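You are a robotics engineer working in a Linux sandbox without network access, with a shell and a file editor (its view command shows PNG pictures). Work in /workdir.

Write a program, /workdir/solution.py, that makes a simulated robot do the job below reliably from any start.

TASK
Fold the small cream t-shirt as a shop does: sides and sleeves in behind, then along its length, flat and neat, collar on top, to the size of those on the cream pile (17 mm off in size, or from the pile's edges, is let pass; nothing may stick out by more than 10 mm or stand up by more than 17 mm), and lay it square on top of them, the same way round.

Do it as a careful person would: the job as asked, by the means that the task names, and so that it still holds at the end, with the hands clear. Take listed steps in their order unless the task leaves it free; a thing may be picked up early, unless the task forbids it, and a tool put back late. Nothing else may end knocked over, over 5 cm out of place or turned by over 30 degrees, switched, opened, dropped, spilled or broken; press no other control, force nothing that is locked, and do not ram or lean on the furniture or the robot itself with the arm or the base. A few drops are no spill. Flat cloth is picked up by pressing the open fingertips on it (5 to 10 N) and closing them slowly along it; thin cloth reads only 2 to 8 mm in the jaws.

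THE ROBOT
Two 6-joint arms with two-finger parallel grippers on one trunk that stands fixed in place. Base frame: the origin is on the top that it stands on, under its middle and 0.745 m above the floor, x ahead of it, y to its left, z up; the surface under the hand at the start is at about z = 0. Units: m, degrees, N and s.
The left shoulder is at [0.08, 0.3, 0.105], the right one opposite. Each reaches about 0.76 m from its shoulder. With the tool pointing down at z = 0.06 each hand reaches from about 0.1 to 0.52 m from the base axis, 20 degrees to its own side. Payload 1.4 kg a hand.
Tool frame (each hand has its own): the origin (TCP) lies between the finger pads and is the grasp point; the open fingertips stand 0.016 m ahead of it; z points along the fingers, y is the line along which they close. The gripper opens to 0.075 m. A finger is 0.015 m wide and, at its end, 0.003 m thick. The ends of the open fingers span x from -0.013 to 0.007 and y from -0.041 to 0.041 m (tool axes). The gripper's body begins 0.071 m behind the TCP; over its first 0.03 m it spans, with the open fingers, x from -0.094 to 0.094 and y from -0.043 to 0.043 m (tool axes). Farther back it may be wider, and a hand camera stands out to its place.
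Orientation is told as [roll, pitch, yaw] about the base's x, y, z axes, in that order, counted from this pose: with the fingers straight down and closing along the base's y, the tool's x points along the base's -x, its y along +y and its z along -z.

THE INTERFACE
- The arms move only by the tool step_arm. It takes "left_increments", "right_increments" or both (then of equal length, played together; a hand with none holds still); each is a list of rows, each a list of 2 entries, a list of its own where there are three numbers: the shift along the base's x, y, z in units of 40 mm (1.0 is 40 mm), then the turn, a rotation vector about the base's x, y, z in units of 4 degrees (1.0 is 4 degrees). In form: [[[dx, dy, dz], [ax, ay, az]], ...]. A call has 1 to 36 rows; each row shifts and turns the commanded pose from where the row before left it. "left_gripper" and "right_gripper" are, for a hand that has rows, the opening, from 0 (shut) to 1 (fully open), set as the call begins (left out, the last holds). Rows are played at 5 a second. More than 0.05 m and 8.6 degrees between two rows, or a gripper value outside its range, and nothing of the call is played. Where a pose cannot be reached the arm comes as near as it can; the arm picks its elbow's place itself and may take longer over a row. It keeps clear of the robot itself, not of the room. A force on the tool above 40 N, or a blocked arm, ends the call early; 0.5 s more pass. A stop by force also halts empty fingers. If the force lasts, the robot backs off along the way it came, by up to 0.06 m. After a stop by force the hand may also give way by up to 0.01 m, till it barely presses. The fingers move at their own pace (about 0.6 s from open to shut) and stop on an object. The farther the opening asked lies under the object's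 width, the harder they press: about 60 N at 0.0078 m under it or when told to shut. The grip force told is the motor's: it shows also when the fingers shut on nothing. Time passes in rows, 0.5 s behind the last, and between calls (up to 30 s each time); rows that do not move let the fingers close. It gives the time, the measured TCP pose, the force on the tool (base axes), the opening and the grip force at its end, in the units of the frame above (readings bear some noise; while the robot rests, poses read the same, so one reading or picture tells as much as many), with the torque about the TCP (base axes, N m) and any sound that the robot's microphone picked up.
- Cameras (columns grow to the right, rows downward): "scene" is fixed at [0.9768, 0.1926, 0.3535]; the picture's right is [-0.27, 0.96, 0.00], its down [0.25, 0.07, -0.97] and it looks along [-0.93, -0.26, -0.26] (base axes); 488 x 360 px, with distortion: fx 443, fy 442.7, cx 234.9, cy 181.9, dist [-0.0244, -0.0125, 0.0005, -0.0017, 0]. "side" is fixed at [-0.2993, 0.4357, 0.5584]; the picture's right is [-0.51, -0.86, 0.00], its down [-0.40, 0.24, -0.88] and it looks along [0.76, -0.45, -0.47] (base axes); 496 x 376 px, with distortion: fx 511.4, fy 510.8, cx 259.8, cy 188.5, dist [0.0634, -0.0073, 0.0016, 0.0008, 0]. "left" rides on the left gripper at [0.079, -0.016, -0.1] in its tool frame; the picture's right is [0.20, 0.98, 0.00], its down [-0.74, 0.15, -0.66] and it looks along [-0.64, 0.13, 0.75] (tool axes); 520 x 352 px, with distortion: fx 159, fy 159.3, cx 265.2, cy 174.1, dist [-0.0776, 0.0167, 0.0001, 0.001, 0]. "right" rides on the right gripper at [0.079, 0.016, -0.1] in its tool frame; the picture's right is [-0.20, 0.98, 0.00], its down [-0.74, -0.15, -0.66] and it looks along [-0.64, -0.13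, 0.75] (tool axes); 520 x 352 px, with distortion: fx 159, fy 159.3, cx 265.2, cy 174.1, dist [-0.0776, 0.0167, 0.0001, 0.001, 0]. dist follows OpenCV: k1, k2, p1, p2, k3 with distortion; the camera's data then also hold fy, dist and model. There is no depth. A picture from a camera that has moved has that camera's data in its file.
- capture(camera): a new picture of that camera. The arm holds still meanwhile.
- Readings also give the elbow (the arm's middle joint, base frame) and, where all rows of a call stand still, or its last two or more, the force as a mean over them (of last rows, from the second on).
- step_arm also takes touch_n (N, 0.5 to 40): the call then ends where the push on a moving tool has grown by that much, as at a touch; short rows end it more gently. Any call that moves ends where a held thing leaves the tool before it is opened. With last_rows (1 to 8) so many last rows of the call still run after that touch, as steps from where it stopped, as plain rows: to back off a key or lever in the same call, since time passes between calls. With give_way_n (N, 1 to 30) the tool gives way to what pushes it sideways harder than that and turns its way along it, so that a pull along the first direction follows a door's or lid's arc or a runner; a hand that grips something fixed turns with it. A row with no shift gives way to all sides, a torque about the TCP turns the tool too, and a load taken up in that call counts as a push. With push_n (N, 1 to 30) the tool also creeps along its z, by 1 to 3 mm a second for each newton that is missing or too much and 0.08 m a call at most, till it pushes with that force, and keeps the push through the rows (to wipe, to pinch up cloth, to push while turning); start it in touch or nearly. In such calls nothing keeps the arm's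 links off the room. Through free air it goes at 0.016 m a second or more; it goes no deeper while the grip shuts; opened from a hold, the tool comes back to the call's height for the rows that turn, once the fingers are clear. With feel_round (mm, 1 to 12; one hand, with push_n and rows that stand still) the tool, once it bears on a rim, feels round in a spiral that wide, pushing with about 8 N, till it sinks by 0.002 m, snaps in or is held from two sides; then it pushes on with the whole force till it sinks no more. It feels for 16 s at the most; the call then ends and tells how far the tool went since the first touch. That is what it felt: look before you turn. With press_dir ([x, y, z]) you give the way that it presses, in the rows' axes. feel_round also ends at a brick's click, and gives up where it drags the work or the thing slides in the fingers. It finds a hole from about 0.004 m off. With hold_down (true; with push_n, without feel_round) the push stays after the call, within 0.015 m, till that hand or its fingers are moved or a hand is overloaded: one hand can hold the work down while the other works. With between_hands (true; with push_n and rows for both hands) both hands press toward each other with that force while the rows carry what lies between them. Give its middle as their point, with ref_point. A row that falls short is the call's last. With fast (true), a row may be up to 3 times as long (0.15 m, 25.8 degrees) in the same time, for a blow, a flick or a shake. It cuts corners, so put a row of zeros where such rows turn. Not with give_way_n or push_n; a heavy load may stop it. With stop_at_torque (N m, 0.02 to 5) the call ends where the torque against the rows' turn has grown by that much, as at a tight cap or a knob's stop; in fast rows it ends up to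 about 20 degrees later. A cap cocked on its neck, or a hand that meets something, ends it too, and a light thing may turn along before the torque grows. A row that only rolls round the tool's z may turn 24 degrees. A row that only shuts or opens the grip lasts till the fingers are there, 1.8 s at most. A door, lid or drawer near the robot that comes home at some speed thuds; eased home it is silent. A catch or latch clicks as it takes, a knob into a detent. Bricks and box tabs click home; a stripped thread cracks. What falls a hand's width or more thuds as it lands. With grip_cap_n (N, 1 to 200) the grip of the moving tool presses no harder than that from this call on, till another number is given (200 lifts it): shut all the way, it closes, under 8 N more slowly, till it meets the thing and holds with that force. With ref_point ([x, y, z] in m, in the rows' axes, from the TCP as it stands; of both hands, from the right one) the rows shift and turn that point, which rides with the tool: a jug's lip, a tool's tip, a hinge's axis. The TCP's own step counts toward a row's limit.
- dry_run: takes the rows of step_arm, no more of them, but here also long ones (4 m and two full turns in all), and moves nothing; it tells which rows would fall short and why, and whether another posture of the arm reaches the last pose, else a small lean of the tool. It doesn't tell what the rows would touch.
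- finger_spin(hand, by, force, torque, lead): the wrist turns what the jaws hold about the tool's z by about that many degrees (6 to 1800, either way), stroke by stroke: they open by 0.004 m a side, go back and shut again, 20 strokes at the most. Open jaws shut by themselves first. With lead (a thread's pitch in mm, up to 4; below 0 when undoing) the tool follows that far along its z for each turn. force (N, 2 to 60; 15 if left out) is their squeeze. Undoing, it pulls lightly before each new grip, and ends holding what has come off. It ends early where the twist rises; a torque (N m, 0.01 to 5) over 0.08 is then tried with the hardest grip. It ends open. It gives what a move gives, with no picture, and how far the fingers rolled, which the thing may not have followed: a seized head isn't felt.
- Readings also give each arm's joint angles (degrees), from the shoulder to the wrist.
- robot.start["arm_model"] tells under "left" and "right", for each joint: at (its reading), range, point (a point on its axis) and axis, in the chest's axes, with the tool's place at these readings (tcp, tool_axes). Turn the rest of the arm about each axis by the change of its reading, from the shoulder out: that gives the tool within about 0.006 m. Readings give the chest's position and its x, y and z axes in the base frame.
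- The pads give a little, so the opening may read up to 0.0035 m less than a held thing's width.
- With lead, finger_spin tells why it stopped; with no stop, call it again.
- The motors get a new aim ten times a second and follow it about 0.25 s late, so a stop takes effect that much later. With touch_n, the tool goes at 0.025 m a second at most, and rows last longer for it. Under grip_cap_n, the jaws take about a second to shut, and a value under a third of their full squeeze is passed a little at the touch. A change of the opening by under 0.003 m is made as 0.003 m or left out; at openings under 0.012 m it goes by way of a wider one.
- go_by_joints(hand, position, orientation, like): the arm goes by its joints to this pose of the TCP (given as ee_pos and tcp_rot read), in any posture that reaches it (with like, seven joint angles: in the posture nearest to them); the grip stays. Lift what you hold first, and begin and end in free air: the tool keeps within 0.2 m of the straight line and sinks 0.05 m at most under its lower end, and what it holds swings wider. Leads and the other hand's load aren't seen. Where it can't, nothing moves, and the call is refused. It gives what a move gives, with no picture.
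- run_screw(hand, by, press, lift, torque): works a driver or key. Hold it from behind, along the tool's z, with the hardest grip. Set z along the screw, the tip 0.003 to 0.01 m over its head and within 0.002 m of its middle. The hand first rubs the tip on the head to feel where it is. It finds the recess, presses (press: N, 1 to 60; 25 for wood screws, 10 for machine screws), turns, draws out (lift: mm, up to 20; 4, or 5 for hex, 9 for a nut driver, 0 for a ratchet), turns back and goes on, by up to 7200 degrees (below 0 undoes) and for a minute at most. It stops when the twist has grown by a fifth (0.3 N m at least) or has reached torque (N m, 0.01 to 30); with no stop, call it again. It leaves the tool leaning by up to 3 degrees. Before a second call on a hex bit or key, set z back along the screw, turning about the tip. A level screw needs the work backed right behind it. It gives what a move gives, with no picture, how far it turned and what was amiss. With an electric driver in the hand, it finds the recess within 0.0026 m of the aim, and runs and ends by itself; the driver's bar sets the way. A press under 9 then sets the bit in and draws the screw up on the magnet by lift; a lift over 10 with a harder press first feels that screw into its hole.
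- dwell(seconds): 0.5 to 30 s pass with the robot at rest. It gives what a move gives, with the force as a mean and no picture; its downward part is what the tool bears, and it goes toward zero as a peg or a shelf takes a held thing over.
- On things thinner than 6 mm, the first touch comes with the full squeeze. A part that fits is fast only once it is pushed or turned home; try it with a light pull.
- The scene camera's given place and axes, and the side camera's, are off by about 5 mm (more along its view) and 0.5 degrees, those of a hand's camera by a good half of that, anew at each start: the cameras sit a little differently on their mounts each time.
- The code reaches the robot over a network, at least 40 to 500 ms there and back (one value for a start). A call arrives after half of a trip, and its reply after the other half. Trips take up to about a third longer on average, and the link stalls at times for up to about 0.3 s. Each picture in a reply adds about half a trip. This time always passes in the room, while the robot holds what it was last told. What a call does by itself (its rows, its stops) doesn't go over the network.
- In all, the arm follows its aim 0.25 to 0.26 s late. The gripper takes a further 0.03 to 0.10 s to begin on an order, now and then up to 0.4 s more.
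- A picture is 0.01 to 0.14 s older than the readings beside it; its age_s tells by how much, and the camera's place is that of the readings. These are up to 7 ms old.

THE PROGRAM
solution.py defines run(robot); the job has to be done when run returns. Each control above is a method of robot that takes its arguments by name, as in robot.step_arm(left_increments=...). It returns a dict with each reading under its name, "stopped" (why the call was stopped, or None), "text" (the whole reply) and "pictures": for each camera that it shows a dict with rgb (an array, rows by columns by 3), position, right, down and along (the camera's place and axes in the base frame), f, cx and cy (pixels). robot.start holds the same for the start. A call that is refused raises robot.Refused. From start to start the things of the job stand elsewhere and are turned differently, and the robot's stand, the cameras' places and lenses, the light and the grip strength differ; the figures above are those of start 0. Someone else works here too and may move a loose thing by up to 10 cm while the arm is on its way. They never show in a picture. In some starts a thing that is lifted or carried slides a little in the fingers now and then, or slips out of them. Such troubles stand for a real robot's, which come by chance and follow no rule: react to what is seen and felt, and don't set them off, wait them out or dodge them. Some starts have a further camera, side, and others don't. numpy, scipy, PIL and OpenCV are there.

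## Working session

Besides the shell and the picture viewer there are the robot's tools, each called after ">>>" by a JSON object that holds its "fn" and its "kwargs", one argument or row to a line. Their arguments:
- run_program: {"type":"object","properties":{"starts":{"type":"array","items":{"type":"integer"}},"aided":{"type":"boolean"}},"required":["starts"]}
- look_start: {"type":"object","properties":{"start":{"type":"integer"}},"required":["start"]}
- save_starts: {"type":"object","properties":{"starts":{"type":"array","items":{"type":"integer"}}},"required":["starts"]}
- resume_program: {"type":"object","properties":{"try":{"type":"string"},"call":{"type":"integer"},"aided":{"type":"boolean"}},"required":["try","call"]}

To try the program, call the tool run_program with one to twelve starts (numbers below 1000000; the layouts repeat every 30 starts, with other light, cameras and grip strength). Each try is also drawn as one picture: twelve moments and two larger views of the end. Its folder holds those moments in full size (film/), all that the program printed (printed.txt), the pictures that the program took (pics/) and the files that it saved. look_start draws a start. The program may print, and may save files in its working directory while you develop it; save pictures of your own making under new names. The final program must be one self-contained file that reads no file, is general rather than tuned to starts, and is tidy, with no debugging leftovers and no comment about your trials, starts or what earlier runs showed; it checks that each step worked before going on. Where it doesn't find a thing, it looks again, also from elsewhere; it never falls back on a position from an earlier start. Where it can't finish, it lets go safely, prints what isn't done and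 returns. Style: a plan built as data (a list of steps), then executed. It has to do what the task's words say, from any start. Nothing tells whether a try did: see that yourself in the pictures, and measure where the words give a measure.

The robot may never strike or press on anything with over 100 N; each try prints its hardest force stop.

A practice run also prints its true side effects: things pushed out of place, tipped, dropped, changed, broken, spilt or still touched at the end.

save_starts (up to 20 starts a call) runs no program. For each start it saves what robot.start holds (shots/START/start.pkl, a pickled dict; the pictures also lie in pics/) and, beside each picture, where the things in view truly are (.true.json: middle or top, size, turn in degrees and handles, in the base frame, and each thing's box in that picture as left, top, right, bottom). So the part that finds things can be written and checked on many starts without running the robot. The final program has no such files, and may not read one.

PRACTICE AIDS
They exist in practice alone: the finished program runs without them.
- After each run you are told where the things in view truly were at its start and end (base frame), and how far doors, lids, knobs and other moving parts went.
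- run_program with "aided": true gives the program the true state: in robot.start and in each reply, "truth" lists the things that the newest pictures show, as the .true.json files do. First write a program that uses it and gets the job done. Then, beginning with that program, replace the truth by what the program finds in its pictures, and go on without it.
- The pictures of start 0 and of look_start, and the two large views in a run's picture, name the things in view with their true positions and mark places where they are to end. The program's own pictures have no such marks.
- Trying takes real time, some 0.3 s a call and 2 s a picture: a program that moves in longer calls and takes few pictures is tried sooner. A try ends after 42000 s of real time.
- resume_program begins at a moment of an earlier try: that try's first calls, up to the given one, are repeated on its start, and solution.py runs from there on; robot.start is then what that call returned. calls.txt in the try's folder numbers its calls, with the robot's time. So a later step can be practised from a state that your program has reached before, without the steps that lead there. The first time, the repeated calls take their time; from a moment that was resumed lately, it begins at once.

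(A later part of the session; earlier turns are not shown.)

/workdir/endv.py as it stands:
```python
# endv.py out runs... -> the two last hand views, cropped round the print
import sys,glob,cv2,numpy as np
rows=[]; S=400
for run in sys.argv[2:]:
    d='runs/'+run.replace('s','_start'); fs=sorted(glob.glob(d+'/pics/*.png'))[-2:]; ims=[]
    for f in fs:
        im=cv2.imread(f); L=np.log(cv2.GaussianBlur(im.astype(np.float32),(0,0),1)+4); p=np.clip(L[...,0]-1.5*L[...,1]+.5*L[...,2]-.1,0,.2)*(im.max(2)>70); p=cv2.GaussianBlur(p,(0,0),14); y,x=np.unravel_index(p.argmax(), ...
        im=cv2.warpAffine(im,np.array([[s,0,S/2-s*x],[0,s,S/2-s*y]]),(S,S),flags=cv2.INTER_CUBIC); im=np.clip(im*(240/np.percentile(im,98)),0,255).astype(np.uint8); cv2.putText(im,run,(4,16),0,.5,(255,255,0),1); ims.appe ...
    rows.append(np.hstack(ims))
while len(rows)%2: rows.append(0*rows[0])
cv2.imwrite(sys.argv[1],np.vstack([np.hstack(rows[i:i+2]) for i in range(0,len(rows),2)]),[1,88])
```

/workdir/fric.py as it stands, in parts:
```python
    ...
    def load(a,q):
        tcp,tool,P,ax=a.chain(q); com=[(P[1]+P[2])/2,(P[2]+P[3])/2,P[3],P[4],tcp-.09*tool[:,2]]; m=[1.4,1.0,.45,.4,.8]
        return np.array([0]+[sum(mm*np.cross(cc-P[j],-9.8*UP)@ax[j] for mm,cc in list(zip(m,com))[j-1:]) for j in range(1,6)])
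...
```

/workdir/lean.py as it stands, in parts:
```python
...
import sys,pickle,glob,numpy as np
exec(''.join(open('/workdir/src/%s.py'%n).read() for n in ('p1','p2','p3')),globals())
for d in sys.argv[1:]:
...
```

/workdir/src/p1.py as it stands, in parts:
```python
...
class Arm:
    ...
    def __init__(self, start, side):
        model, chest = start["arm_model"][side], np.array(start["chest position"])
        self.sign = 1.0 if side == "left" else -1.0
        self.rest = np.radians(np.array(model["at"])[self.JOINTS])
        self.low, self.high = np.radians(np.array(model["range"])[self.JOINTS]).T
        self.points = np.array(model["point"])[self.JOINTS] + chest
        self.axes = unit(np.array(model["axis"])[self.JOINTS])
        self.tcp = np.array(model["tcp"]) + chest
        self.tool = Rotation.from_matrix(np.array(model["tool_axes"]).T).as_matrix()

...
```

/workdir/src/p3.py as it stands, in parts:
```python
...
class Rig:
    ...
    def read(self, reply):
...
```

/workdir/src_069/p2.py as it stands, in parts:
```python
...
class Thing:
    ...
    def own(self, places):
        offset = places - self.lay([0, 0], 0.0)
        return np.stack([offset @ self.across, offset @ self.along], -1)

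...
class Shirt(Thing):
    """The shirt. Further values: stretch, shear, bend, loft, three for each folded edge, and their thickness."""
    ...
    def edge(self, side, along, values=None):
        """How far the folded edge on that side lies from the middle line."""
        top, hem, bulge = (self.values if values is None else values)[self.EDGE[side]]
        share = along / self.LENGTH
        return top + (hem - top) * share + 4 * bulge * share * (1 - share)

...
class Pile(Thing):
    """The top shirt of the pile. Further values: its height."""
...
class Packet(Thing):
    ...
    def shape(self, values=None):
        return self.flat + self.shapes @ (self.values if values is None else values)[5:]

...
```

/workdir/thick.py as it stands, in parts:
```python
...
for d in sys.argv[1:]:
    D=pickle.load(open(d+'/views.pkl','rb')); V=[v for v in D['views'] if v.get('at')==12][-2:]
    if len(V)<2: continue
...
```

>>> {"fn": "run_program", "kwargs": {
  "starts": [346,312,320,329,324,325,326,327,306,307,314,322]
}}

```text
start 346: the program ran to its end; ended at 361 s after 200 calls; force stops 0; side effects: none; picture: runs/072_start346/film.png
truly, at the start (base frame, m): small cream t-shirt middle [0.427, -0.122, 0.002], its own corners (two of the hem, then the upper outer ends) [[0.19, 0.037, 0.002], [0.202, -0.296, 0.002], [0.551, -0.37, 0.003], [0.533, 0.134, 0.003]], the middle of its top edge [0.63, -0.115, 0.002], 100% lying open; folded cream t-shirt middle [0.279, 0.221, 0.031], turned -94.0 degrees; folded cream t-shirt middle [0.277, 0.209, 0.01], turned -97.0 degrees; paper offcut middle [0.28, -0.58, 0.015], its own corners [[0.223, -0.545, 0.015], [0.218, -0.605, 0.015], [0.337, -0.615, 0.015], [0.342, -0.555, 0.015]], 100%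 lying open; desk fan middle [0.702, -0.595, 0.215], turned -20.0 degrees
truly, at the end (base frame, m): small cream t-shirt middle [0.267, 0.218, 0.055], its own corners (two of the hem, then the upper outer ends) [[0.339, 0.238, 0.047], [0.302, 0.175, 0.057], [0.343, 0.237, 0.054], [0.325, 0.179, 0.051]], the middle of its top edge [0.388, 0.227, 0.048], 28% lying open; folded cream t-shirt middle [0.279, 0.222, 0.031], turned -94.0 degrees; folded cream t-shirt middle [0.277, 0.209, 0.01], turned -97.0 degrees; paper offcut middle [0.28, -0.58, 0.015], its own corners [[0.223, -0.545, 0.015], [0.218, -0.605, 0.015], [0.337, -0.615, 0.015], [0.342, -0.555, 0.015]], 100% lying open
The shirt lies folded on the pile: it is 9 mm off in size, 14 mm off the pile's edges, 11 mm thicker than the others.

start 312: the program ran to its end; ended at 321 s after 200 calls; force stops 0; side effects: none; picture: runs/072_start312/film.png
truly, at the start (base frame, m): small cream t-shirt middle [0.319, 0.065, 0.002], its own corners (two of the hem, then the upper outer ends) [[0.552, -0.1, 0.002], [0.549, 0.233, 0.002], [0.202, 0.316, 0.003], [0.206, -0.188, 0.003]], the middle of its top edge [0.116, 0.064, 0.002], 100% lying open; folded cream t-shirt middle [0.375, -0.373, 0.031], turned 98.0 degrees; folded cream t-shirt middle [0.373, -0.37, 0.01], turned 96.0 degrees; paper offcut middle [0.37, 0.53, 0.015], its own corners [[0.427, 0.495, 0.015], [0.432, 0.555, 0.015], [0.313, 0.565, 0.015], [0.308, 0.505, 0.015]], 100% lying open; blank watercolour sheet middle [0.355, 0.68, 0.015], its own corners [[0.445, 0.625, 0.015], [0.439, 0.744, 0.015], [0.265, 0.735, 0.015], [0.271, 0.616, 0.015]], 100% lying open
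truly, at the end (base frame, m): small cream t-shirt middle [0.387, -0.378, 0.054], its own corners (two of the hem, then the upper outer ends) [[0.331, -0.43, 0.048], [0.35, -0.358, 0.053], [0.328, -0.437, 0.058], [0.314, -0.341, 0.05]], the middle of its top edge [0.265, -0.391, 0.047], 28% lying open; folded cream t-shirt middle [0.376, -0.373, 0.031], turned 99.0 degrees; folded cream t-shirt middle [0.373, -0.37, 0.01], turned 96.0 degrees
The shirt lies folded on the pile: it is 7 mm off in size, 8 mm off the pile's edges, 11 mm thicker than the others.

start 320: the program ran to its end; ended at 322 s after 204 calls; force stops 0; side effects: none; picture: runs/072_start320/film.png
truly, at the start (base frame, m): small cream t-shirt middle [0.318, 0.12, 0.002], its own corners (two of the hem, then the upper outer ends) [[0.559, -0.033, 0.002], [0.539, 0.299, 0.002], [0.189, 0.365, 0.003], [0.218, -0.139, 0.003]], the middle of its top edge [0.115, 0.108, 0.002], 100% lying open; folded cream t-shirt middle [0.466, -0.206, 0.031], turned 74.0 degrees; folded cream t-shirt middle [0.471, -0.198, 0.01], turned 71.0 degrees; paper offcut middle [0.42, 0.58, 0.015], its own corners [[0.477, 0.545, 0.015], [0.482, 0.605, 0.015], [0.363, 0.615, 0.015], [0.358, 0.555, 0.015]], 100% lying open; blank watercolour sheet middle [0.405, 0.73, 0.015], its own corners [[0.495, 0.675, 0.015], [0.489, 0.794, 0.015], [0.315, 0.785, 0.015], [0.321, 0.666, 0.015]], 100% lying open
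truly, at the end (base frame, m): small cream t-shirt middle [0.481, -0.208, 0.056], its own corners (two of the hem, then the upper outer ends) [[0.44, -0.221, 0.055], [0.437, -0.177, 0.053], [0.404, -0.223, 0.053], [0.438, -0.159, 0.052]], the middle of its top edge [0.379, -0.167, 0.043], 27% lying open; folded cream t-shirt middle [0.467, -0.206, 0.031], turned 74.0 degrees; folded cream t-shirt middle [0.471, -0.198, 0.01], turned 71.0 degrees
Not done as asked: it is 11 mm off in size, 15 mm off the pile's edges, 24 mm thicker than the others.

start 329: the program ran to its end; ended at 419 s after 206 calls; force stops 0; side effects: none; picture: runs/072_start329/film.png
truly, at the start (base frame, m): small cream t-shirt middle [0.317, 0.123, 0.002], its own corners (two of the hem, then the upper outer ends) [[0.563, -0.021, 0.002], [0.532, 0.31, 0.002], [0.18, 0.364, 0.003], [0.226, -0.138, 0.003]], the middle of its top edge [0.115, 0.105, 0.002], 100% lying open; folded cream t-shirt middle [0.471, -0.245, 0.031], turned 66.0 degrees; folded cream t-shirt middle [0.477, -0.243, 0.01], turned 63.0 degrees; paper offcut middle [0.42, 0.58, 0.015], its own corners [[0.477, 0.545, 0.015], [0.482, 0.605, 0.015], [0.363, 0.615, 0.015], [0.358, 0.555, 0.015]], 100% lying open; blank watercolour sheet middle [0.405, 0.73, 0.015], its own corners [[0.495, 0.675, 0.015], [0.489, 0.794, 0.015], [0.315, 0.785, 0.015], [0.321, 0.666, 0.015]], 100% lying open
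truly, at the end (base frame, m): small cream t-shirt middle [0.485, -0.255, 0.055], its own corners (two of the hem, then the upper outer ends) [[0.448, -0.258, 0.056], [0.484, -0.215, 0.054], [0.406, -0.293, 0.057], [0.442, -0.179, 0.043]], the middle of its top edge [0.37, -0.214, 0.043], 27% lying open; folded cream t-shirt middle [0.471, -0.245, 0.031], turned 66.0 degrees; folded cream t-shirt middle [0.477, -0.243, 0.01], turned 63.0 degrees; paper offcut middle [0.42, 0.58, 0.015], its own corners [[0.477, 0.545, 0.015], [0.482, 0.605, 0.015], [0.363, 0.615, 0.015], [0.358, 0.555, 0.015]], 100% lying open
The shirt lies folded on the pile: it is 8 mm off in size, 7 mm off the pile's edges, 13 mm thicker than the others.

start 324: the program ran to its end; ended at 373 s after 195 calls; force stops 0; side effects: none; picture: runs/072_start324/film.png
truly, at the start (base frame, m): small cream t-shirt middle [0.412, -0.088, 0.002], its own corners (two of the hem, then the upper outer ends) [[0.181, 0.079, 0.002], [0.18, -0.254, 0.002], [0.526, -0.341, 0.003], [0.527, 0.164, 0.003]], the middle of its top edge [0.615, -0.088, 0.002], 100% lying open; folded cream t-shirt middle [0.292, 0.332, 0.031], turned -90.0 degrees; folded cream t-shirt middle [0.29, 0.323, 0.01], turned -92.0 degrees; paper offcut middle [0.28, -0.58, 0.015], its own corners [[0.223, -0.545, 0.015], [0.218, -0.605, 0.015], [0.337, -0.615, 0.015], [0.342, -0.555, 0.015]], 100% lying open; desk fan middle [0.702, -0.595, 0.215], turned -20.0 degrees
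truly, at the end (base frame, m): small cream t-shirt middle [0.285, 0.328, 0.055], its own corners (two of the hem, then the upper outer ends) [[0.322, 0.329, 0.059], [0.31, 0.307, 0.06], [0.343, 0.368, 0.064], [0.357, 0.29, 0.043]], the middle of its top edge [0.399, 0.327, 0.043], 27% lying open; folded cream t-shirt middle [0.292, 0.332, 0.031], turned -90.0 degrees; folded cream t-shirt middle [0.29, 0.323, 0.01], turned -92.0 degrees; paper offcut middle [0.28, -0.58, 0.015], its own corners [[0.223, -0.545, 0.015], [0.218, -0.605, 0.015], [0.337, -0.615, 0.015], [0.342, -0.555, 0.015]], 100% lying open
The shirt lies folded on the pile: it is 4 mm off in size, 8 mm off the pile's edges, 17 mm thicker than the others.

start 325: the program ran to its end; ended at 322 s after 204 calls; force stops 0; side effects: none; picture: runs/072_start325/film.png
truly, at the start (base frame, m): small cream t-shirt middle [0.406, -0.14, 0.002], its own corners (two of the hem, then the upper outer ends) [[0.188, 0.043, 0.002], [0.163, -0.289, 0.002], [0.502, -0.401, 0.003], [0.539, 0.103, 0.003]], the middle of its top edge [0.608, -0.156, 0.002], 100% lying open; folded cream t-shirt middle [0.293, 0.264, 0.031], turned -77.0 degrees; folded cream t-shirt middle [0.295, 0.262, 0.01], turned -79.0 degrees; paper offcut middle [0.28, -0.58, 0.015], its own corners [[0.223, -0.545, 0.015], [0.218, -0.605, 0.015], [0.337, -0.615, 0.015], [0.342, -0.555, 0.015]], 100% lying open; desk fan middle [0.702, -0.595, 0.215], turned -20.0 degrees
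truly, at the end (base frame, m): small cream t-shirt middle [0.271, 0.258, 0.055], its own corners (two of the hem, then the upper outer ends) [[0.304, 0.271, 0.053], [0.348, 0.238, 0.045], [0.307, 0.334, 0.062], [0.329, 0.287, 0.061]], the middle of its top edge [0.386, 0.29, 0.043], 26% lying open; folded cream t-shirt middle [0.293, 0.264, 0.031], turned -77.0 degrees; folded cream t-shirt middle [0.295, 0.262, 0.01], turned -79.0 degrees; paper offcut middle [0.28, -0.58, 0.015], its own corners [[0.223, -0.545, 0.015], [0.218, -0.605, 0.015], [0.337, -0.615, 0.015], [0.342, -0.555, 0.015]], 100% lying open
The shirt lies folded on the pile: it is 13 mm off in size, 13 mm off the pile's edges, 9 mm thicker than the others.

start 326: the program ran to its end; ended at 310 s after 190 calls; force stops 0; side effects: none; picture: runs/072_start326/film.png
truly, at the start (base frame, m): small cream t-shirt middle [0.399, -0.06, 0.002], its own corners (two of the hem, then the upper outer ends) [[0.171, 0.111, 0.002], [0.164, -0.222, 0.002], [0.509, -0.315, 0.003], [0.518, 0.189, 0.003]], the middle of its top edge [0.602, -0.064, 0.002], 100% lying open; folded cream t-shirt middle [0.292, 0.306, 0.031], turned -85.0 degrees; folded cream t-shirt middle [0.294, 0.301, 0.01], turned -87.0 degrees; paper offcut middle [0.23, -0.53, 0.015], its own corners [[0.173, -0.495, 0.015], [0.168, -0.555, 0.015], [0.287, -0.565, 0.015], [0.292, -0.505, 0.015]], 100% lying open; desk fan middle [0.652, -0.545, 0.215], turned -20.0 degrees; desk fan speed dial middle [0.628, -0.611, 0.062], turned to 0.0 degrees (shut 0.0, open 120.0); desk fan vanes middle [0.637, -0.585, 0.28], turned to 0.0 degrees (shut 0.0, open 180.0); blank watercolour sheet middle [0.245, -0.68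, 0.015], its own corners [[0.155, -0.625, 0.015], [0.161, -0.744, 0.015], [0.335, -0.735, 0.015], [0.329, -0.616, 0.015]], 100% lying open
truly, at the end (base frame, m): small cream t-shirt middle [0.281, 0.301, 0.055], its own corners (two of the hem, then the upper outer ends) [[0.318, 0.308, 0.056], [0.349, 0.291, 0.05], [0.342, 0.351, 0.059], [0.359, 0.274, 0.049]], the middle of its top edge [0.401, 0.31, 0.044], 27% lying open; folded cream t-shirt middle [0.29, 0.304, 0.031], turned -85.0 degrees; folded cream t-shirt middle [0.293, 0.298, 0.01], turned -88.0 degrees; paper offcut middle [0.23, -0.53, 0.015], its own corners [[0.173, -0.495, 0.015], [0.168, -0.555, 0.015], [0.287, -0.565, 0.015], [0.292, -0.505, 0.015]], 100% lying open; desk fan middle [0.652, -0.545, 0.215], turned -20.0 degrees; desk fan vanes middle [0.637, -0.585, 0.28], turned to 0.0 degrees (shut 0.0, open 180.0)
truly, parts that move: desk fan speed dial turns from 0 (shut) to 120 (open) degrees: 0 at the start, 0 to 0 on the way, 0 at the end; desk fan vanes turns from 0 (shut) to 180 (open) degrees: 0 at the start, 0 to 0 on the way, 0 at the end
The shirt lies folded on the pile: it is 8 mm off in size, 13 mm off the pile's edges, 12 mm thicker than the others.

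start 327: the program ran to its end; ended at 306 s after 202 calls; force stops 0; side effects: none; picture: runs/072_start327/film.png
truly, at the start (base frame, m): small cream t-shirt middle [0.389, -0.177, 0.002], its own corners (two of the hem, then the upper outer ends) [[0.162, -0.005, 0.002], [0.153, -0.337, 0.002], [0.497, -0.432, 0.003], [0.51, 0.072, 0.003]], the middle of its top edge [0.592, -0.182, 0.002], 100% lying open; folded cream t-shirt middle [0.277, 0.262, 0.031], turned -75.0 degrees; folded cream t-shirt middle [0.279, 0.26, 0.01], turned -78.0 degrees; paper offcut middle [0.28, -0.63, 0.015], its own corners [[0.223, -0.595, 0.015], [0.218, -0.655, 0.015], [0.337, -0.665, 0.015], [0.342, -0.605, 0.015]], 100% lying open
truly, at the end (base frame, m): small cream t-shirt middle [0.269, 0.257, 0.055], its own corners (two of the hem, then the upper outer ends) [[0.296, 0.275, 0.058], [0.317, 0.239, 0.058], [0.309, 0.325, 0.058], [0.342, 0.224, 0.051]], the middle of its top edge [0.372, 0.305, 0.043], 27% lying open; folded cream t-shirt middle [0.277, 0.262, 0.031], turned -75.0 degrees; folded cream t-shirt middle [0.279, 0.26, 0.01], turned -78.0 degrees; paper offcut middle [0.28, -0.63, 0.015], its own corners [[0.223, -0.595, 0.015], [0.218, -0.655, 0.015], [0.337, -0.665, 0.015], [0.342, -0.605, 0.015]], 100% lying open
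The shirt lies folded on the pile: it is 3 mm off in size, 11 mm off the pile's edges, 14 mm thicker than the others.

start 306: the program ran to its end; ended at 322 s after 204 calls; force stops 0; side effects: none; picture: runs/072_start306/film.png
truly, at the start (base frame, m): small cream t-shirt middle [0.44, -0.145, 0.002], its own corners (two of the hem, then the upper outer ends) [[0.22, 0.036, 0.002], [0.198, -0.296, 0.002], [0.537, -0.405, 0.003], [0.572, 0.099, 0.003]], the middle of its top edge [0.643, -0.159, 0.002], 100% lying open; folded cream t-shirt middle [0.252, 0.23, 0.031], turned -81.0 degrees; folded cream t-shirt middle [0.254, 0.227, 0.01], turned -83.0 degrees; paper offcut middle [0.28, -0.58, 0.015], its own corners [[0.223, -0.545, 0.015], [0.218, -0.605, 0.015], [0.337, -0.615, 0.015], [0.342, -0.555, 0.015]], 100% lying open; desk fan middle [0.702, -0.595, 0.215], turned -20.0 degrees
truly, at the end (base frame, m): small cream t-shirt middle [0.24, 0.227, 0.054], its own corners (two of the hem, then the upper outer ends) [[0.3, 0.272, 0.05], [0.262, 0.206, 0.06], [0.285, 0.288, 0.061], [0.317, 0.193, 0.043]], the middle of its top edge [0.359, 0.245, 0.043], 27% lying open; folded cream t-shirt middle [0.252, 0.23, 0.031], turned -81.0 degrees; folded cream t-shirt middle [0.254, 0.227, 0.01], turned -83.0 degrees; paper offcut middle [0.28, -0.58, 0.015], its own corners [[0.223, -0.545, 0.015], [0.218, -0.605, 0.015], [0.337, -0.615, 0.015], [0.342, -0.555, 0.015]], 100% lying open
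The shirt lies folded on the pile: it is 7 mm off in size, 13 mm off the pile's edges, 13 mm thicker than the others.

start 307: the program ran to its end; ended at 308 s after 207 calls; force stops 0; side effects: none; picture: runs/072_start307/film.png
truly, at the start (base frame, m): small cream t-shirt middle [0.381, -0.123, 0.002], its own corners (two of the hem, then the upper outer ends) [[0.127, 0.006, 0.002], [0.177, -0.323, 0.002], [0.532, -0.355, 0.003], [0.456, 0.144, 0.003]], the middle of its top edge [0.582, -0.092, 0.002], 100% lying open; folded cream t-shirt middle [0.358, 0.298, 0.031], turned -99.0 degrees; folded cream t-shirt middle [0.355, 0.284, 0.01], turned -101.0 degrees; desk fan middle [0.602, -0.595, 0.215], turned -20.0 degrees; desk fan speed dial middle [0.578, -0.661, 0.062], turned to 0.0 degrees (shut 0.0, open 120.0); desk fan vanes middle [0.587, -0.635, 0.28], turned to 0.0 degrees (shut 0.0, open 180.0)
truly, at the end (base frame, m): small cream t-shirt middle [0.348, 0.293, 0.054], its own corners (two of the hem, then the upper outer ends) [[0.426, 0.307, 0.05], [0.402, 0.231, 0.049], [0.414, 0.324, 0.057], [0.408, 0.253, 0.047]], the middle of its top edge [0.461, 0.275, 0.043], 29% lying open; folded cream t-shirt middle [0.358, 0.298, 0.031], turned -99.0 degrees; folded cream t-shirt middle [0.355, 0.284, 0.01], turned -101.0 degrees; desk fan middle [0.602, -0.595, 0.215], turned -20.0 degrees
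truly, parts that move: desk fan speed dial turns from 0 (shut) to 120 (open) degrees: 0 at the start, 0 to 0 on the way, 0 at the end; desk fan vanes turns from 0 (shut) to 180 (open) degrees: 0 at the start, 0 to 0 on the way, 0 at the end
Not done as asked: it is 24 mm off in size, 18 mm off the pile's edges, 18 mm thicker than the others.

start 314: the program ran to its end; ended at 348 s after 206 calls; force stops 0; side effects: none; picture: runs/072_start314/film.png
truly, at the start (base frame, m): small cream t-shirt middle [0.412, -0.131, 0.002], its own corners (two of the hem, then the upper outer ends) [[0.183, 0.039, 0.002], [0.178, -0.294, 0.002], [0.522, -0.385, 0.003], [0.531, 0.119, 0.003]], the middle of its top edge [0.615, -0.134, 0.002], 100% lying open; folded cream t-shirt middle [0.277, 0.236, 0.031], turned -93.0 degrees; folded cream t-shirt middle [0.275, 0.224, 0.01], turned -95.0 degrees; paper offcut middle [0.28, -0.58, 0.015], its own corners [[0.223, -0.545, 0.015], [0.218, -0.605, 0.015], [0.337, -0.615, 0.015], [0.342, -0.555, 0.015]], 100% lying open; desk fan middle [0.702, -0.595, 0.215], turned -20.0 degrees
truly, at the end (base frame, m): small cream t-shirt middle [0.268, 0.234, 0.055], its own corners (two of the hem, then the upper outer ends) [[0.336, 0.263, 0.053], [0.3, 0.199, 0.052], [0.327, 0.274, 0.063], [0.337, 0.198, 0.047]], the middle of its top edge [0.386, 0.242, 0.043], 28% lying open; folded cream t-shirt middle [0.276, 0.236, 0.031], turned -93.0 degrees; folded cream t-shirt middle [0.275, 0.224, 0.01], turned -95.0 degrees; paper offcut middle [0.28, -0.58, 0.015], its own corners [[0.223, -0.545, 0.015], [0.218, -0.605, 0.015], [0.337, -0.615, 0.015], [0.342, -0.555, 0.015]], 100% lying open
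The shirt lies folded on the pile: it is 11 mm off in size, 11 mm off the pile's edges, 16 mm thicker than the others.

start 322: the program ran to its end; ended at 324 s after 193 calls; force stops 0; side effects: none; picture: runs/072_start322/film.png
truly, at the start (base frame, m): small cream t-shirt middle [0.404, -0.158, 0.002], its own corners (two of the hem, then the upper outer ends) [[0.173, 0.01, 0.002], [0.172, -0.323, 0.002], [0.517, -0.411, 0.003], [0.52, 0.094, 0.003]], the middle of its top edge [0.607, -0.159, 0.002], 100% lying open; folded cream t-shirt middle [0.4, 0.285, 0.031], turned -109.0 degrees; folded cream t-shirt middle [0.395, 0.28, 0.01], turned -112.0 degrees; paper offcut middle [0.28, -0.58, 0.015], its own corners [[0.223, -0.545, 0.015], [0.218, -0.605, 0.015], [0.337, -0.615, 0.015], [0.342, -0.555, 0.015]], 100% lying open; desk fan middle [0.702, -0.595, 0.215], turned -20.0 degrees
truly, at the end (base frame, m): small cream t-shirt middle [0.386, 0.295, 0.054], its own corners (two of the hem, then the upper outer ends) [[0.425, 0.287, 0.051], [0.446, 0.252, 0.05], [0.455, 0.325, 0.058], [0.443, 0.233, 0.053]], the middle of its top edge [0.498, 0.272, 0.043], 27% lying open; folded cream t-shirt middle [0.4, 0.285, 0.031], turned -109.0 degrees; folded cream t-shirt middle [0.395, 0.28, 0.01], turned -112.0 degrees; paper offcut middle [0.28, -0.58, 0.015], its own corners [[0.223, -0.545, 0.015], [0.218, -0.605, 0.015], [0.337, -0.615, 0.015], [0.342, -0.555, 0.015]], 100% lying open
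The shirt lies folded on the pile: it is 9 mm off in size, 16 mm off the pile's edges, 12 mm thicker than the others.
```

```bash
cd /workdir && python endv.py v/e.jpg 072s320 072s307 072s325 072s322 072s314 072s346
```

```text
(no output)
```

View /workdir/v/e.jpg

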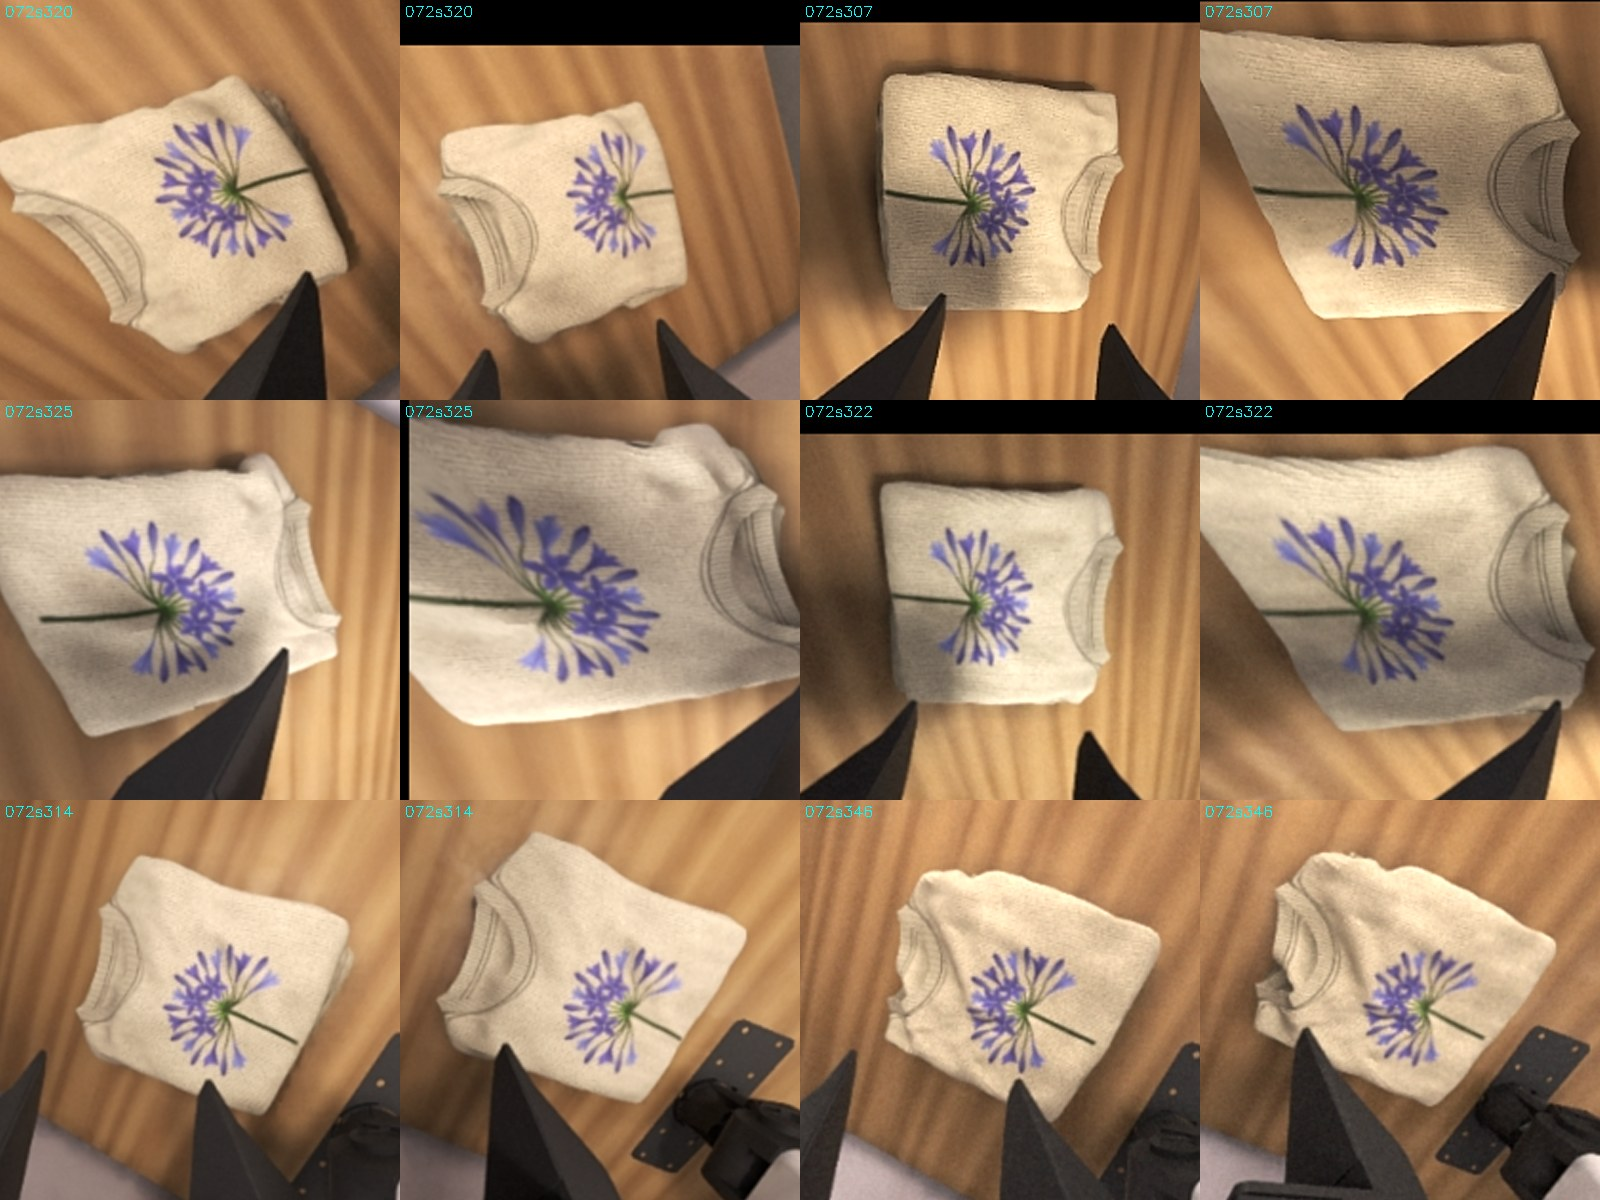

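View /workdir/runs/072_start307/film.png

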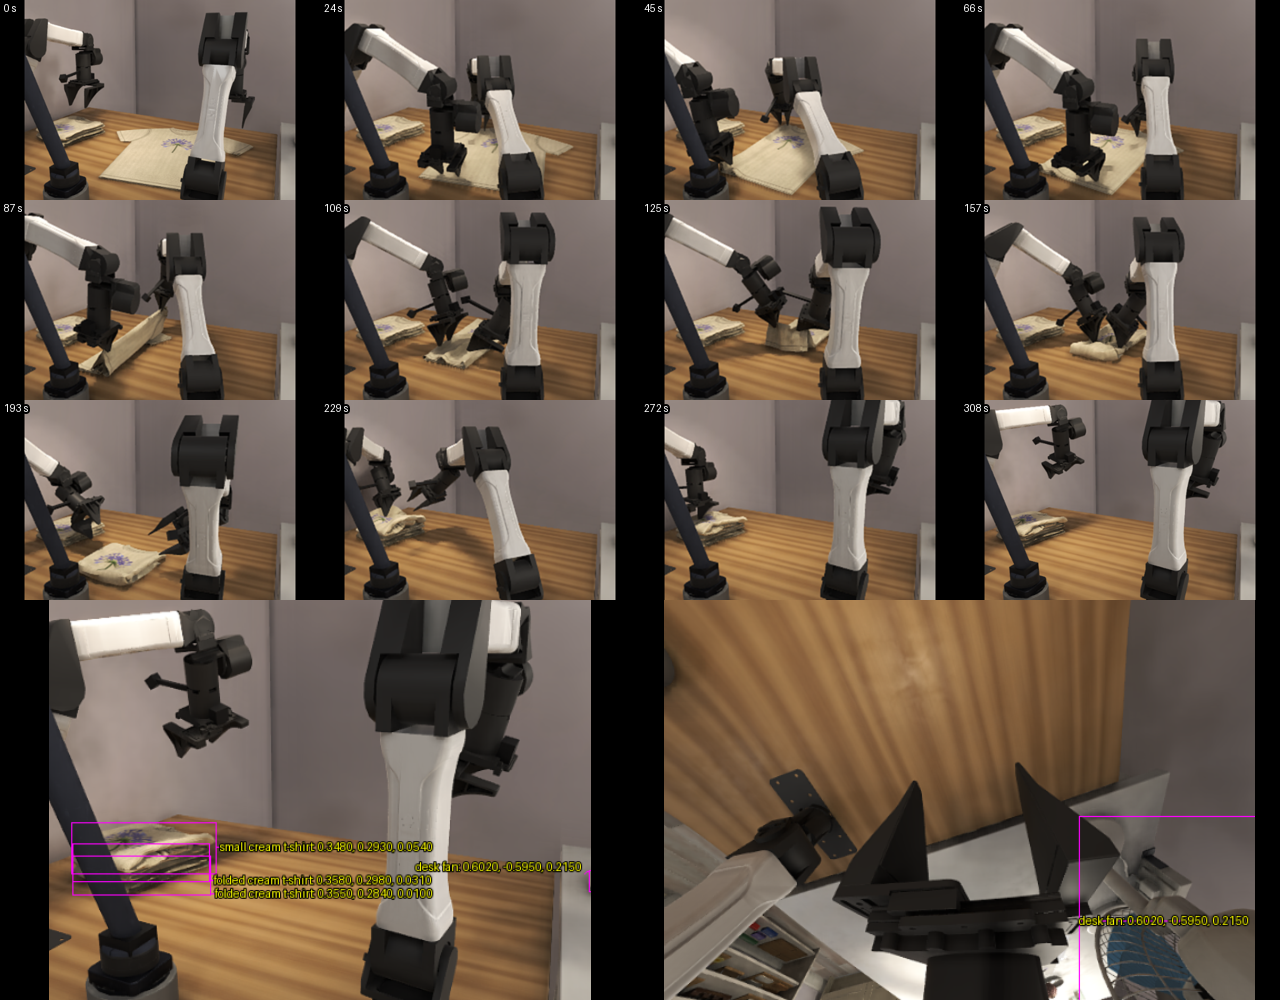

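```bash
cd /workdir && export OMP_NUM_THREADS=1 OPENBLAS_NUM_THREADS=1; cat > stages.py <<'E'
# stages.py out runs... -> the looks after each fold, laid out from above by the read camera places
import sys,glob,json,cv2,numpy as np
rows=[]
for run in sys.argv[2:]:
    d='runs/'+run.replace('s','_start'); V=[(f,json.load(open(f))) for f in sorted(glob.glob(d+'/pics/*.json')) if 'left' in f or 'right' in f]
    G=[]; 
    for (f,a),(g,b) in zip(V,V[1:]):
        if 'left' in f and 'right' in g and min(a['position'][2],b['position'][2])>.25 and abs(a['position'][1]-b['position'][1])<.3: G.append(((f,a),(g,b)))
    ims=[]
    for pair in G[:4]:
        c=(np.array(pair[0][1]['position'])+pair[1][1]['position'])/2
        for f,p in pair:
            g=np.stack(np.meshgrid(c[1]+np.linspace(.17,-.17,210),c[0]+np.linspace(.27,-.27,334)),-1)[...,::-1]; P=np.dstack([g,np.full(g.shape[:2],.012)])
            l=(P-p['position'])@np.array([p['right'],p['down'],p['along']]).T; u=l[...,:2]/np.maximum(l[...,2:],1e-3); r=np.minimum((u**2).sum(-1,keepdims=True),6); u=(u*(1+p['dist'][0]*r+p['dist'][1]*r*r)*[p['f'],p['fy']]+[p['cx'],p['cy']]).astype(np.float32)
            im=cv2.remap(cv2.imread(f[:-4]+'png'),u[...,0],u[...,1],cv2.INTER_CUBIC); im=np.clip(im*(240/np.percentile(im,98)),0,255).astype(np.uint8); cv2.putText(im,run[4:]+' '+f.split('/')[-1][:5],(4,16),0,.45,(255,255,0),1); ims.append(im)
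    while len(ims)<8: ims.append(0*ims[0])
    rows.append(np.hstack(ims))
cv2.imwrite(sys.argv[1],np.vstack(rows),[1,88])
E
python stages.py v/e.jpg 072s307 072s314 072s346 072s320
```

```text
(no output)
```

View /workdir/v/e.jpg

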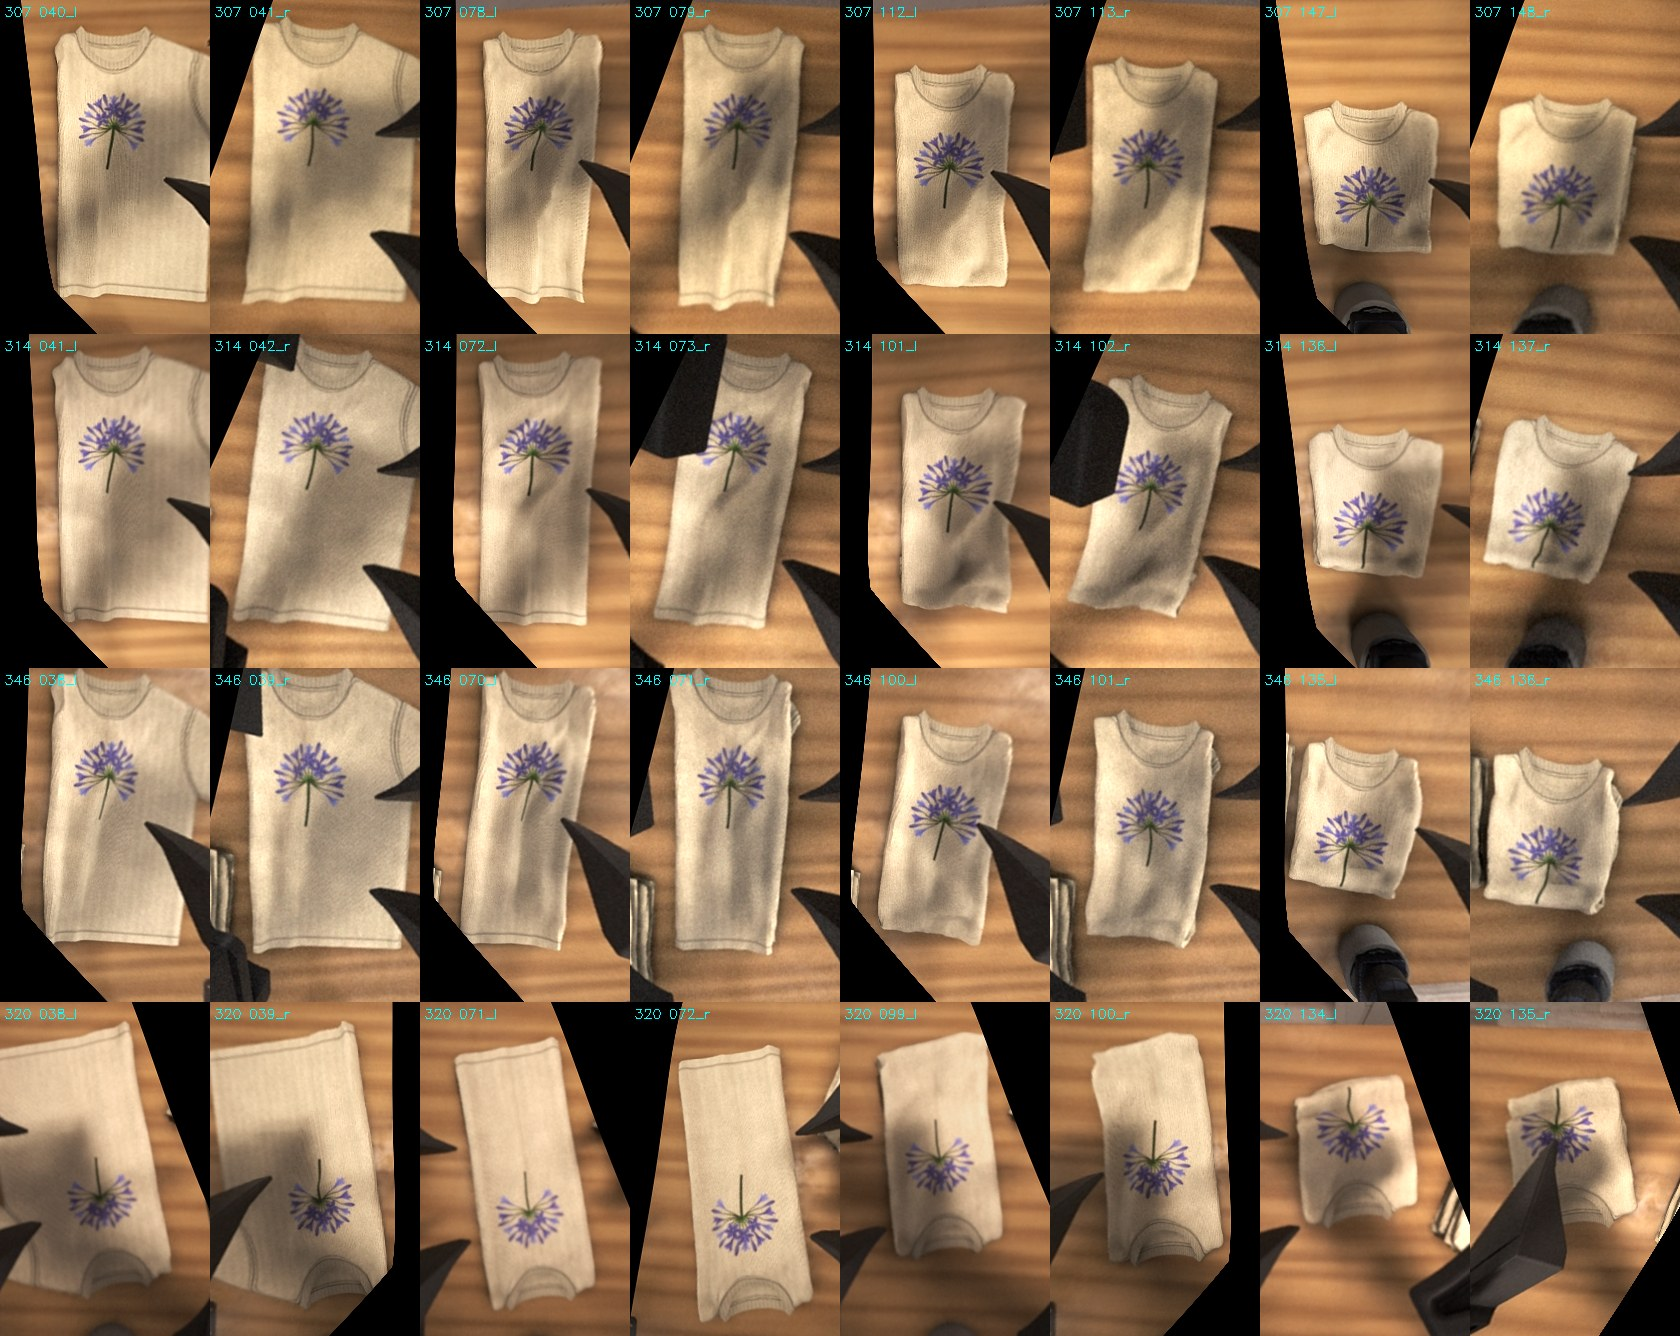

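```bash
cd /workdir && export OMP_NUM_THREADS=1 OPENBLAS_NUM_THREADS=1; cat > wid.py <<'E'
import pickle,glob,sys,numpy as np
np.set_printoptions(precision=1,suppress=True,linewidth=200)
exec(''.join(open('/workdir/src/%s.py'%n).read() for n in ('p1','p2')),globals())
R=[]
for d in sys.argv[1:]:
    D=pickle.load(open(d+'/views.pkl','rb')); at=lambda s:[v for v in D['views'] if v.get('at')==s]
    if not (at(2) and at(12)): continue
    S=Shirt(); r=[]; s1=at(4)[-1]['folded'][0]
    for st,sides in ((2,[s1]),(4,[s1,-s1]),(6,[s1,-s1])):
        S.values=at(st)[-1]['shirt']; r+=[S.edge(s,.03)*1e3 for s in sides]
    for st in (8,12):
        v=at(st)[-1]['packet']; r+=[91+1e3*(v[5]-s*v[10]) for s in (s1,-s1)]
    x=[x for n,tag,t in D['truth'] if tag=='end' for x in t if 'neck' in x][-1]; P=Pile(); P.values=at(12)[-1]['pile']; c=P.own(np.array(x['corners']))*1e3; c=c[np.lexsort((c[:,0]>0,c[:,1]>0))]; n=P.own(np.array(x['neck']))*1e3
    r+=[n[0]-c[0,0],c[1,0]-n[0]]; R.append(r); print(d[5:].replace('_start','s'),'FN'[int(P.values[1]<0)],'%3.0f | %3.0f %3.0f | %3.0f %3.0f | %3.0f %3.0f | %3.0f %3.0f | true %3.0f %3.0f'%tuple(r))
print(np.mean(R,0)); print(np.std(R,0))
E
python wid.py runs/070_start* runs/067_start2[789][1-9] runs/067_start290 runs/065_start* runs/06[0-4]_start* 2>&1 | tail -48
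```

```text
070s302 N  93 |  87  91 |  85  92 |  92  94 |  96  93 | true  90  87
070s308 F  90 |  86  91 |  87  92 |  97  90 |  97  92 | true  87  90
070s316 F  89 |  82  94 |  81  94 |  92  95 |  98  93 | true 104  86
067s272 N  91 |  87  96 |  89  96 |  94  96 |  96  97 | true  81  89
067s273 F  88 |  85  89 |  84  86 |  96  94 | 100  89 | true  99  82
067s274 F  93 |  90  92 |  91  89 | 103  92 | 104  93 | true 100  90
067s282 N  97 |  95  88 |  92  88 | 100  92 | 106  98 | true 102  90
067s285 N  96 |  92  89 |  91  92 |  93  96 |  96  97 | true  99  92
067s299 N 100 |  99  88 |  98  89 | 101  92 | 103  94 | true 108  89
067s290 N  92 |  85  94 |  83  97 |  84  94 |  89  99 | true  72  85
065s180 N  99 |  99  88 |  96  88 |  97  95 | 101  98 | true  96  88
065s181 F  89 |  90  87 |  88  84 |  95  91 |  99  93 | true  99  74
065s182 N  90 |  83  97 |  81  97 |  85 100 |  89 106 | true  81 104
065s190 F  89 |  84  91 |  87  89 |  93  94 |  98  93 | true  99  89
065s191 F  94 |  84  89 |  85  88 |  91  94 |  96  97 | true  90  89
065s192 N  95 |  93  90 |  91  88 |  98  92 |  95  93 | true  92  92
065s195 N  93 |  87  93 |  85  92 |  88  98 |  90 101 | true  81  88
065s197 F  88 |  85  88 |  82  88 |  87  92 |  93  97 | true  87  94
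065s199 F  92 |  88  91 |  86  90 | 105  93 | 106  92 | true 118  87
065s200 N  94 |  91  92 |  90  93 |  99  96 | 102  98 | true  99  96
065s208 F  96 |  92  90 |  92  89 | 103  92 | 108  90 | true 111  91
065s209 N  93 |  94  86 |  94  87 |  95  90 | 104 103 | true 100  89
061s150 N  92 |  99  87 |  97  84 | 109 101 | 114 101 | true 109  98
061s152 N  91 |  91  92 |  91  92 |  98 106 |  97 103 | true  98 104
061s156 F  92 |  88  93 |  87  93 | 102 110 | 103 100 | true 109 106
061s157 F  87 |  84  95 |  86  94 | 103 104 | 102 103 | true 108 115
061s161 F  95 |  90  98 |  92  96 | 104 104 | 107  94 | true 119  88
061s162 N  96 |  98  93 |  99  93 | 106 105 | 104 105 | true 100  98
061s164 F  97 |  89  93 |  87  89 | 103 103 |  97 104 | true  97  90
061s165 N  94 |  90  91 |  91  92 |  96 105 |  96 105 | true  97 104
061s170 N  92 |  93  93 |  93  94 | 101 105 |  99 105 | true  99  90
061s172 F  86 |  86  97 |  88  99 |  99 114 |  95 115 | true  98 117
061s178 F  93 |  91  88 |  91  88 | 113  94 | 117  84 | true 110  87
061s179 N  97 |  96  91 |  93  90 | 101  94 |  98 100 | true  96  96
Traceback (most recent call last):
  File "/workdir/wid.py", line 6, in <module>
    D=pickle.load(open(d+'/views.pkl','rb')); at=lambda s:[v for v in D['views'] if v.get('at')==s]
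                  ~~~~^^^^^^^^^^^^^^^^^^^^^
FileNotFoundError: [Errno 2] No such file or directory: 'runs/062_start179/views.pkl'
```

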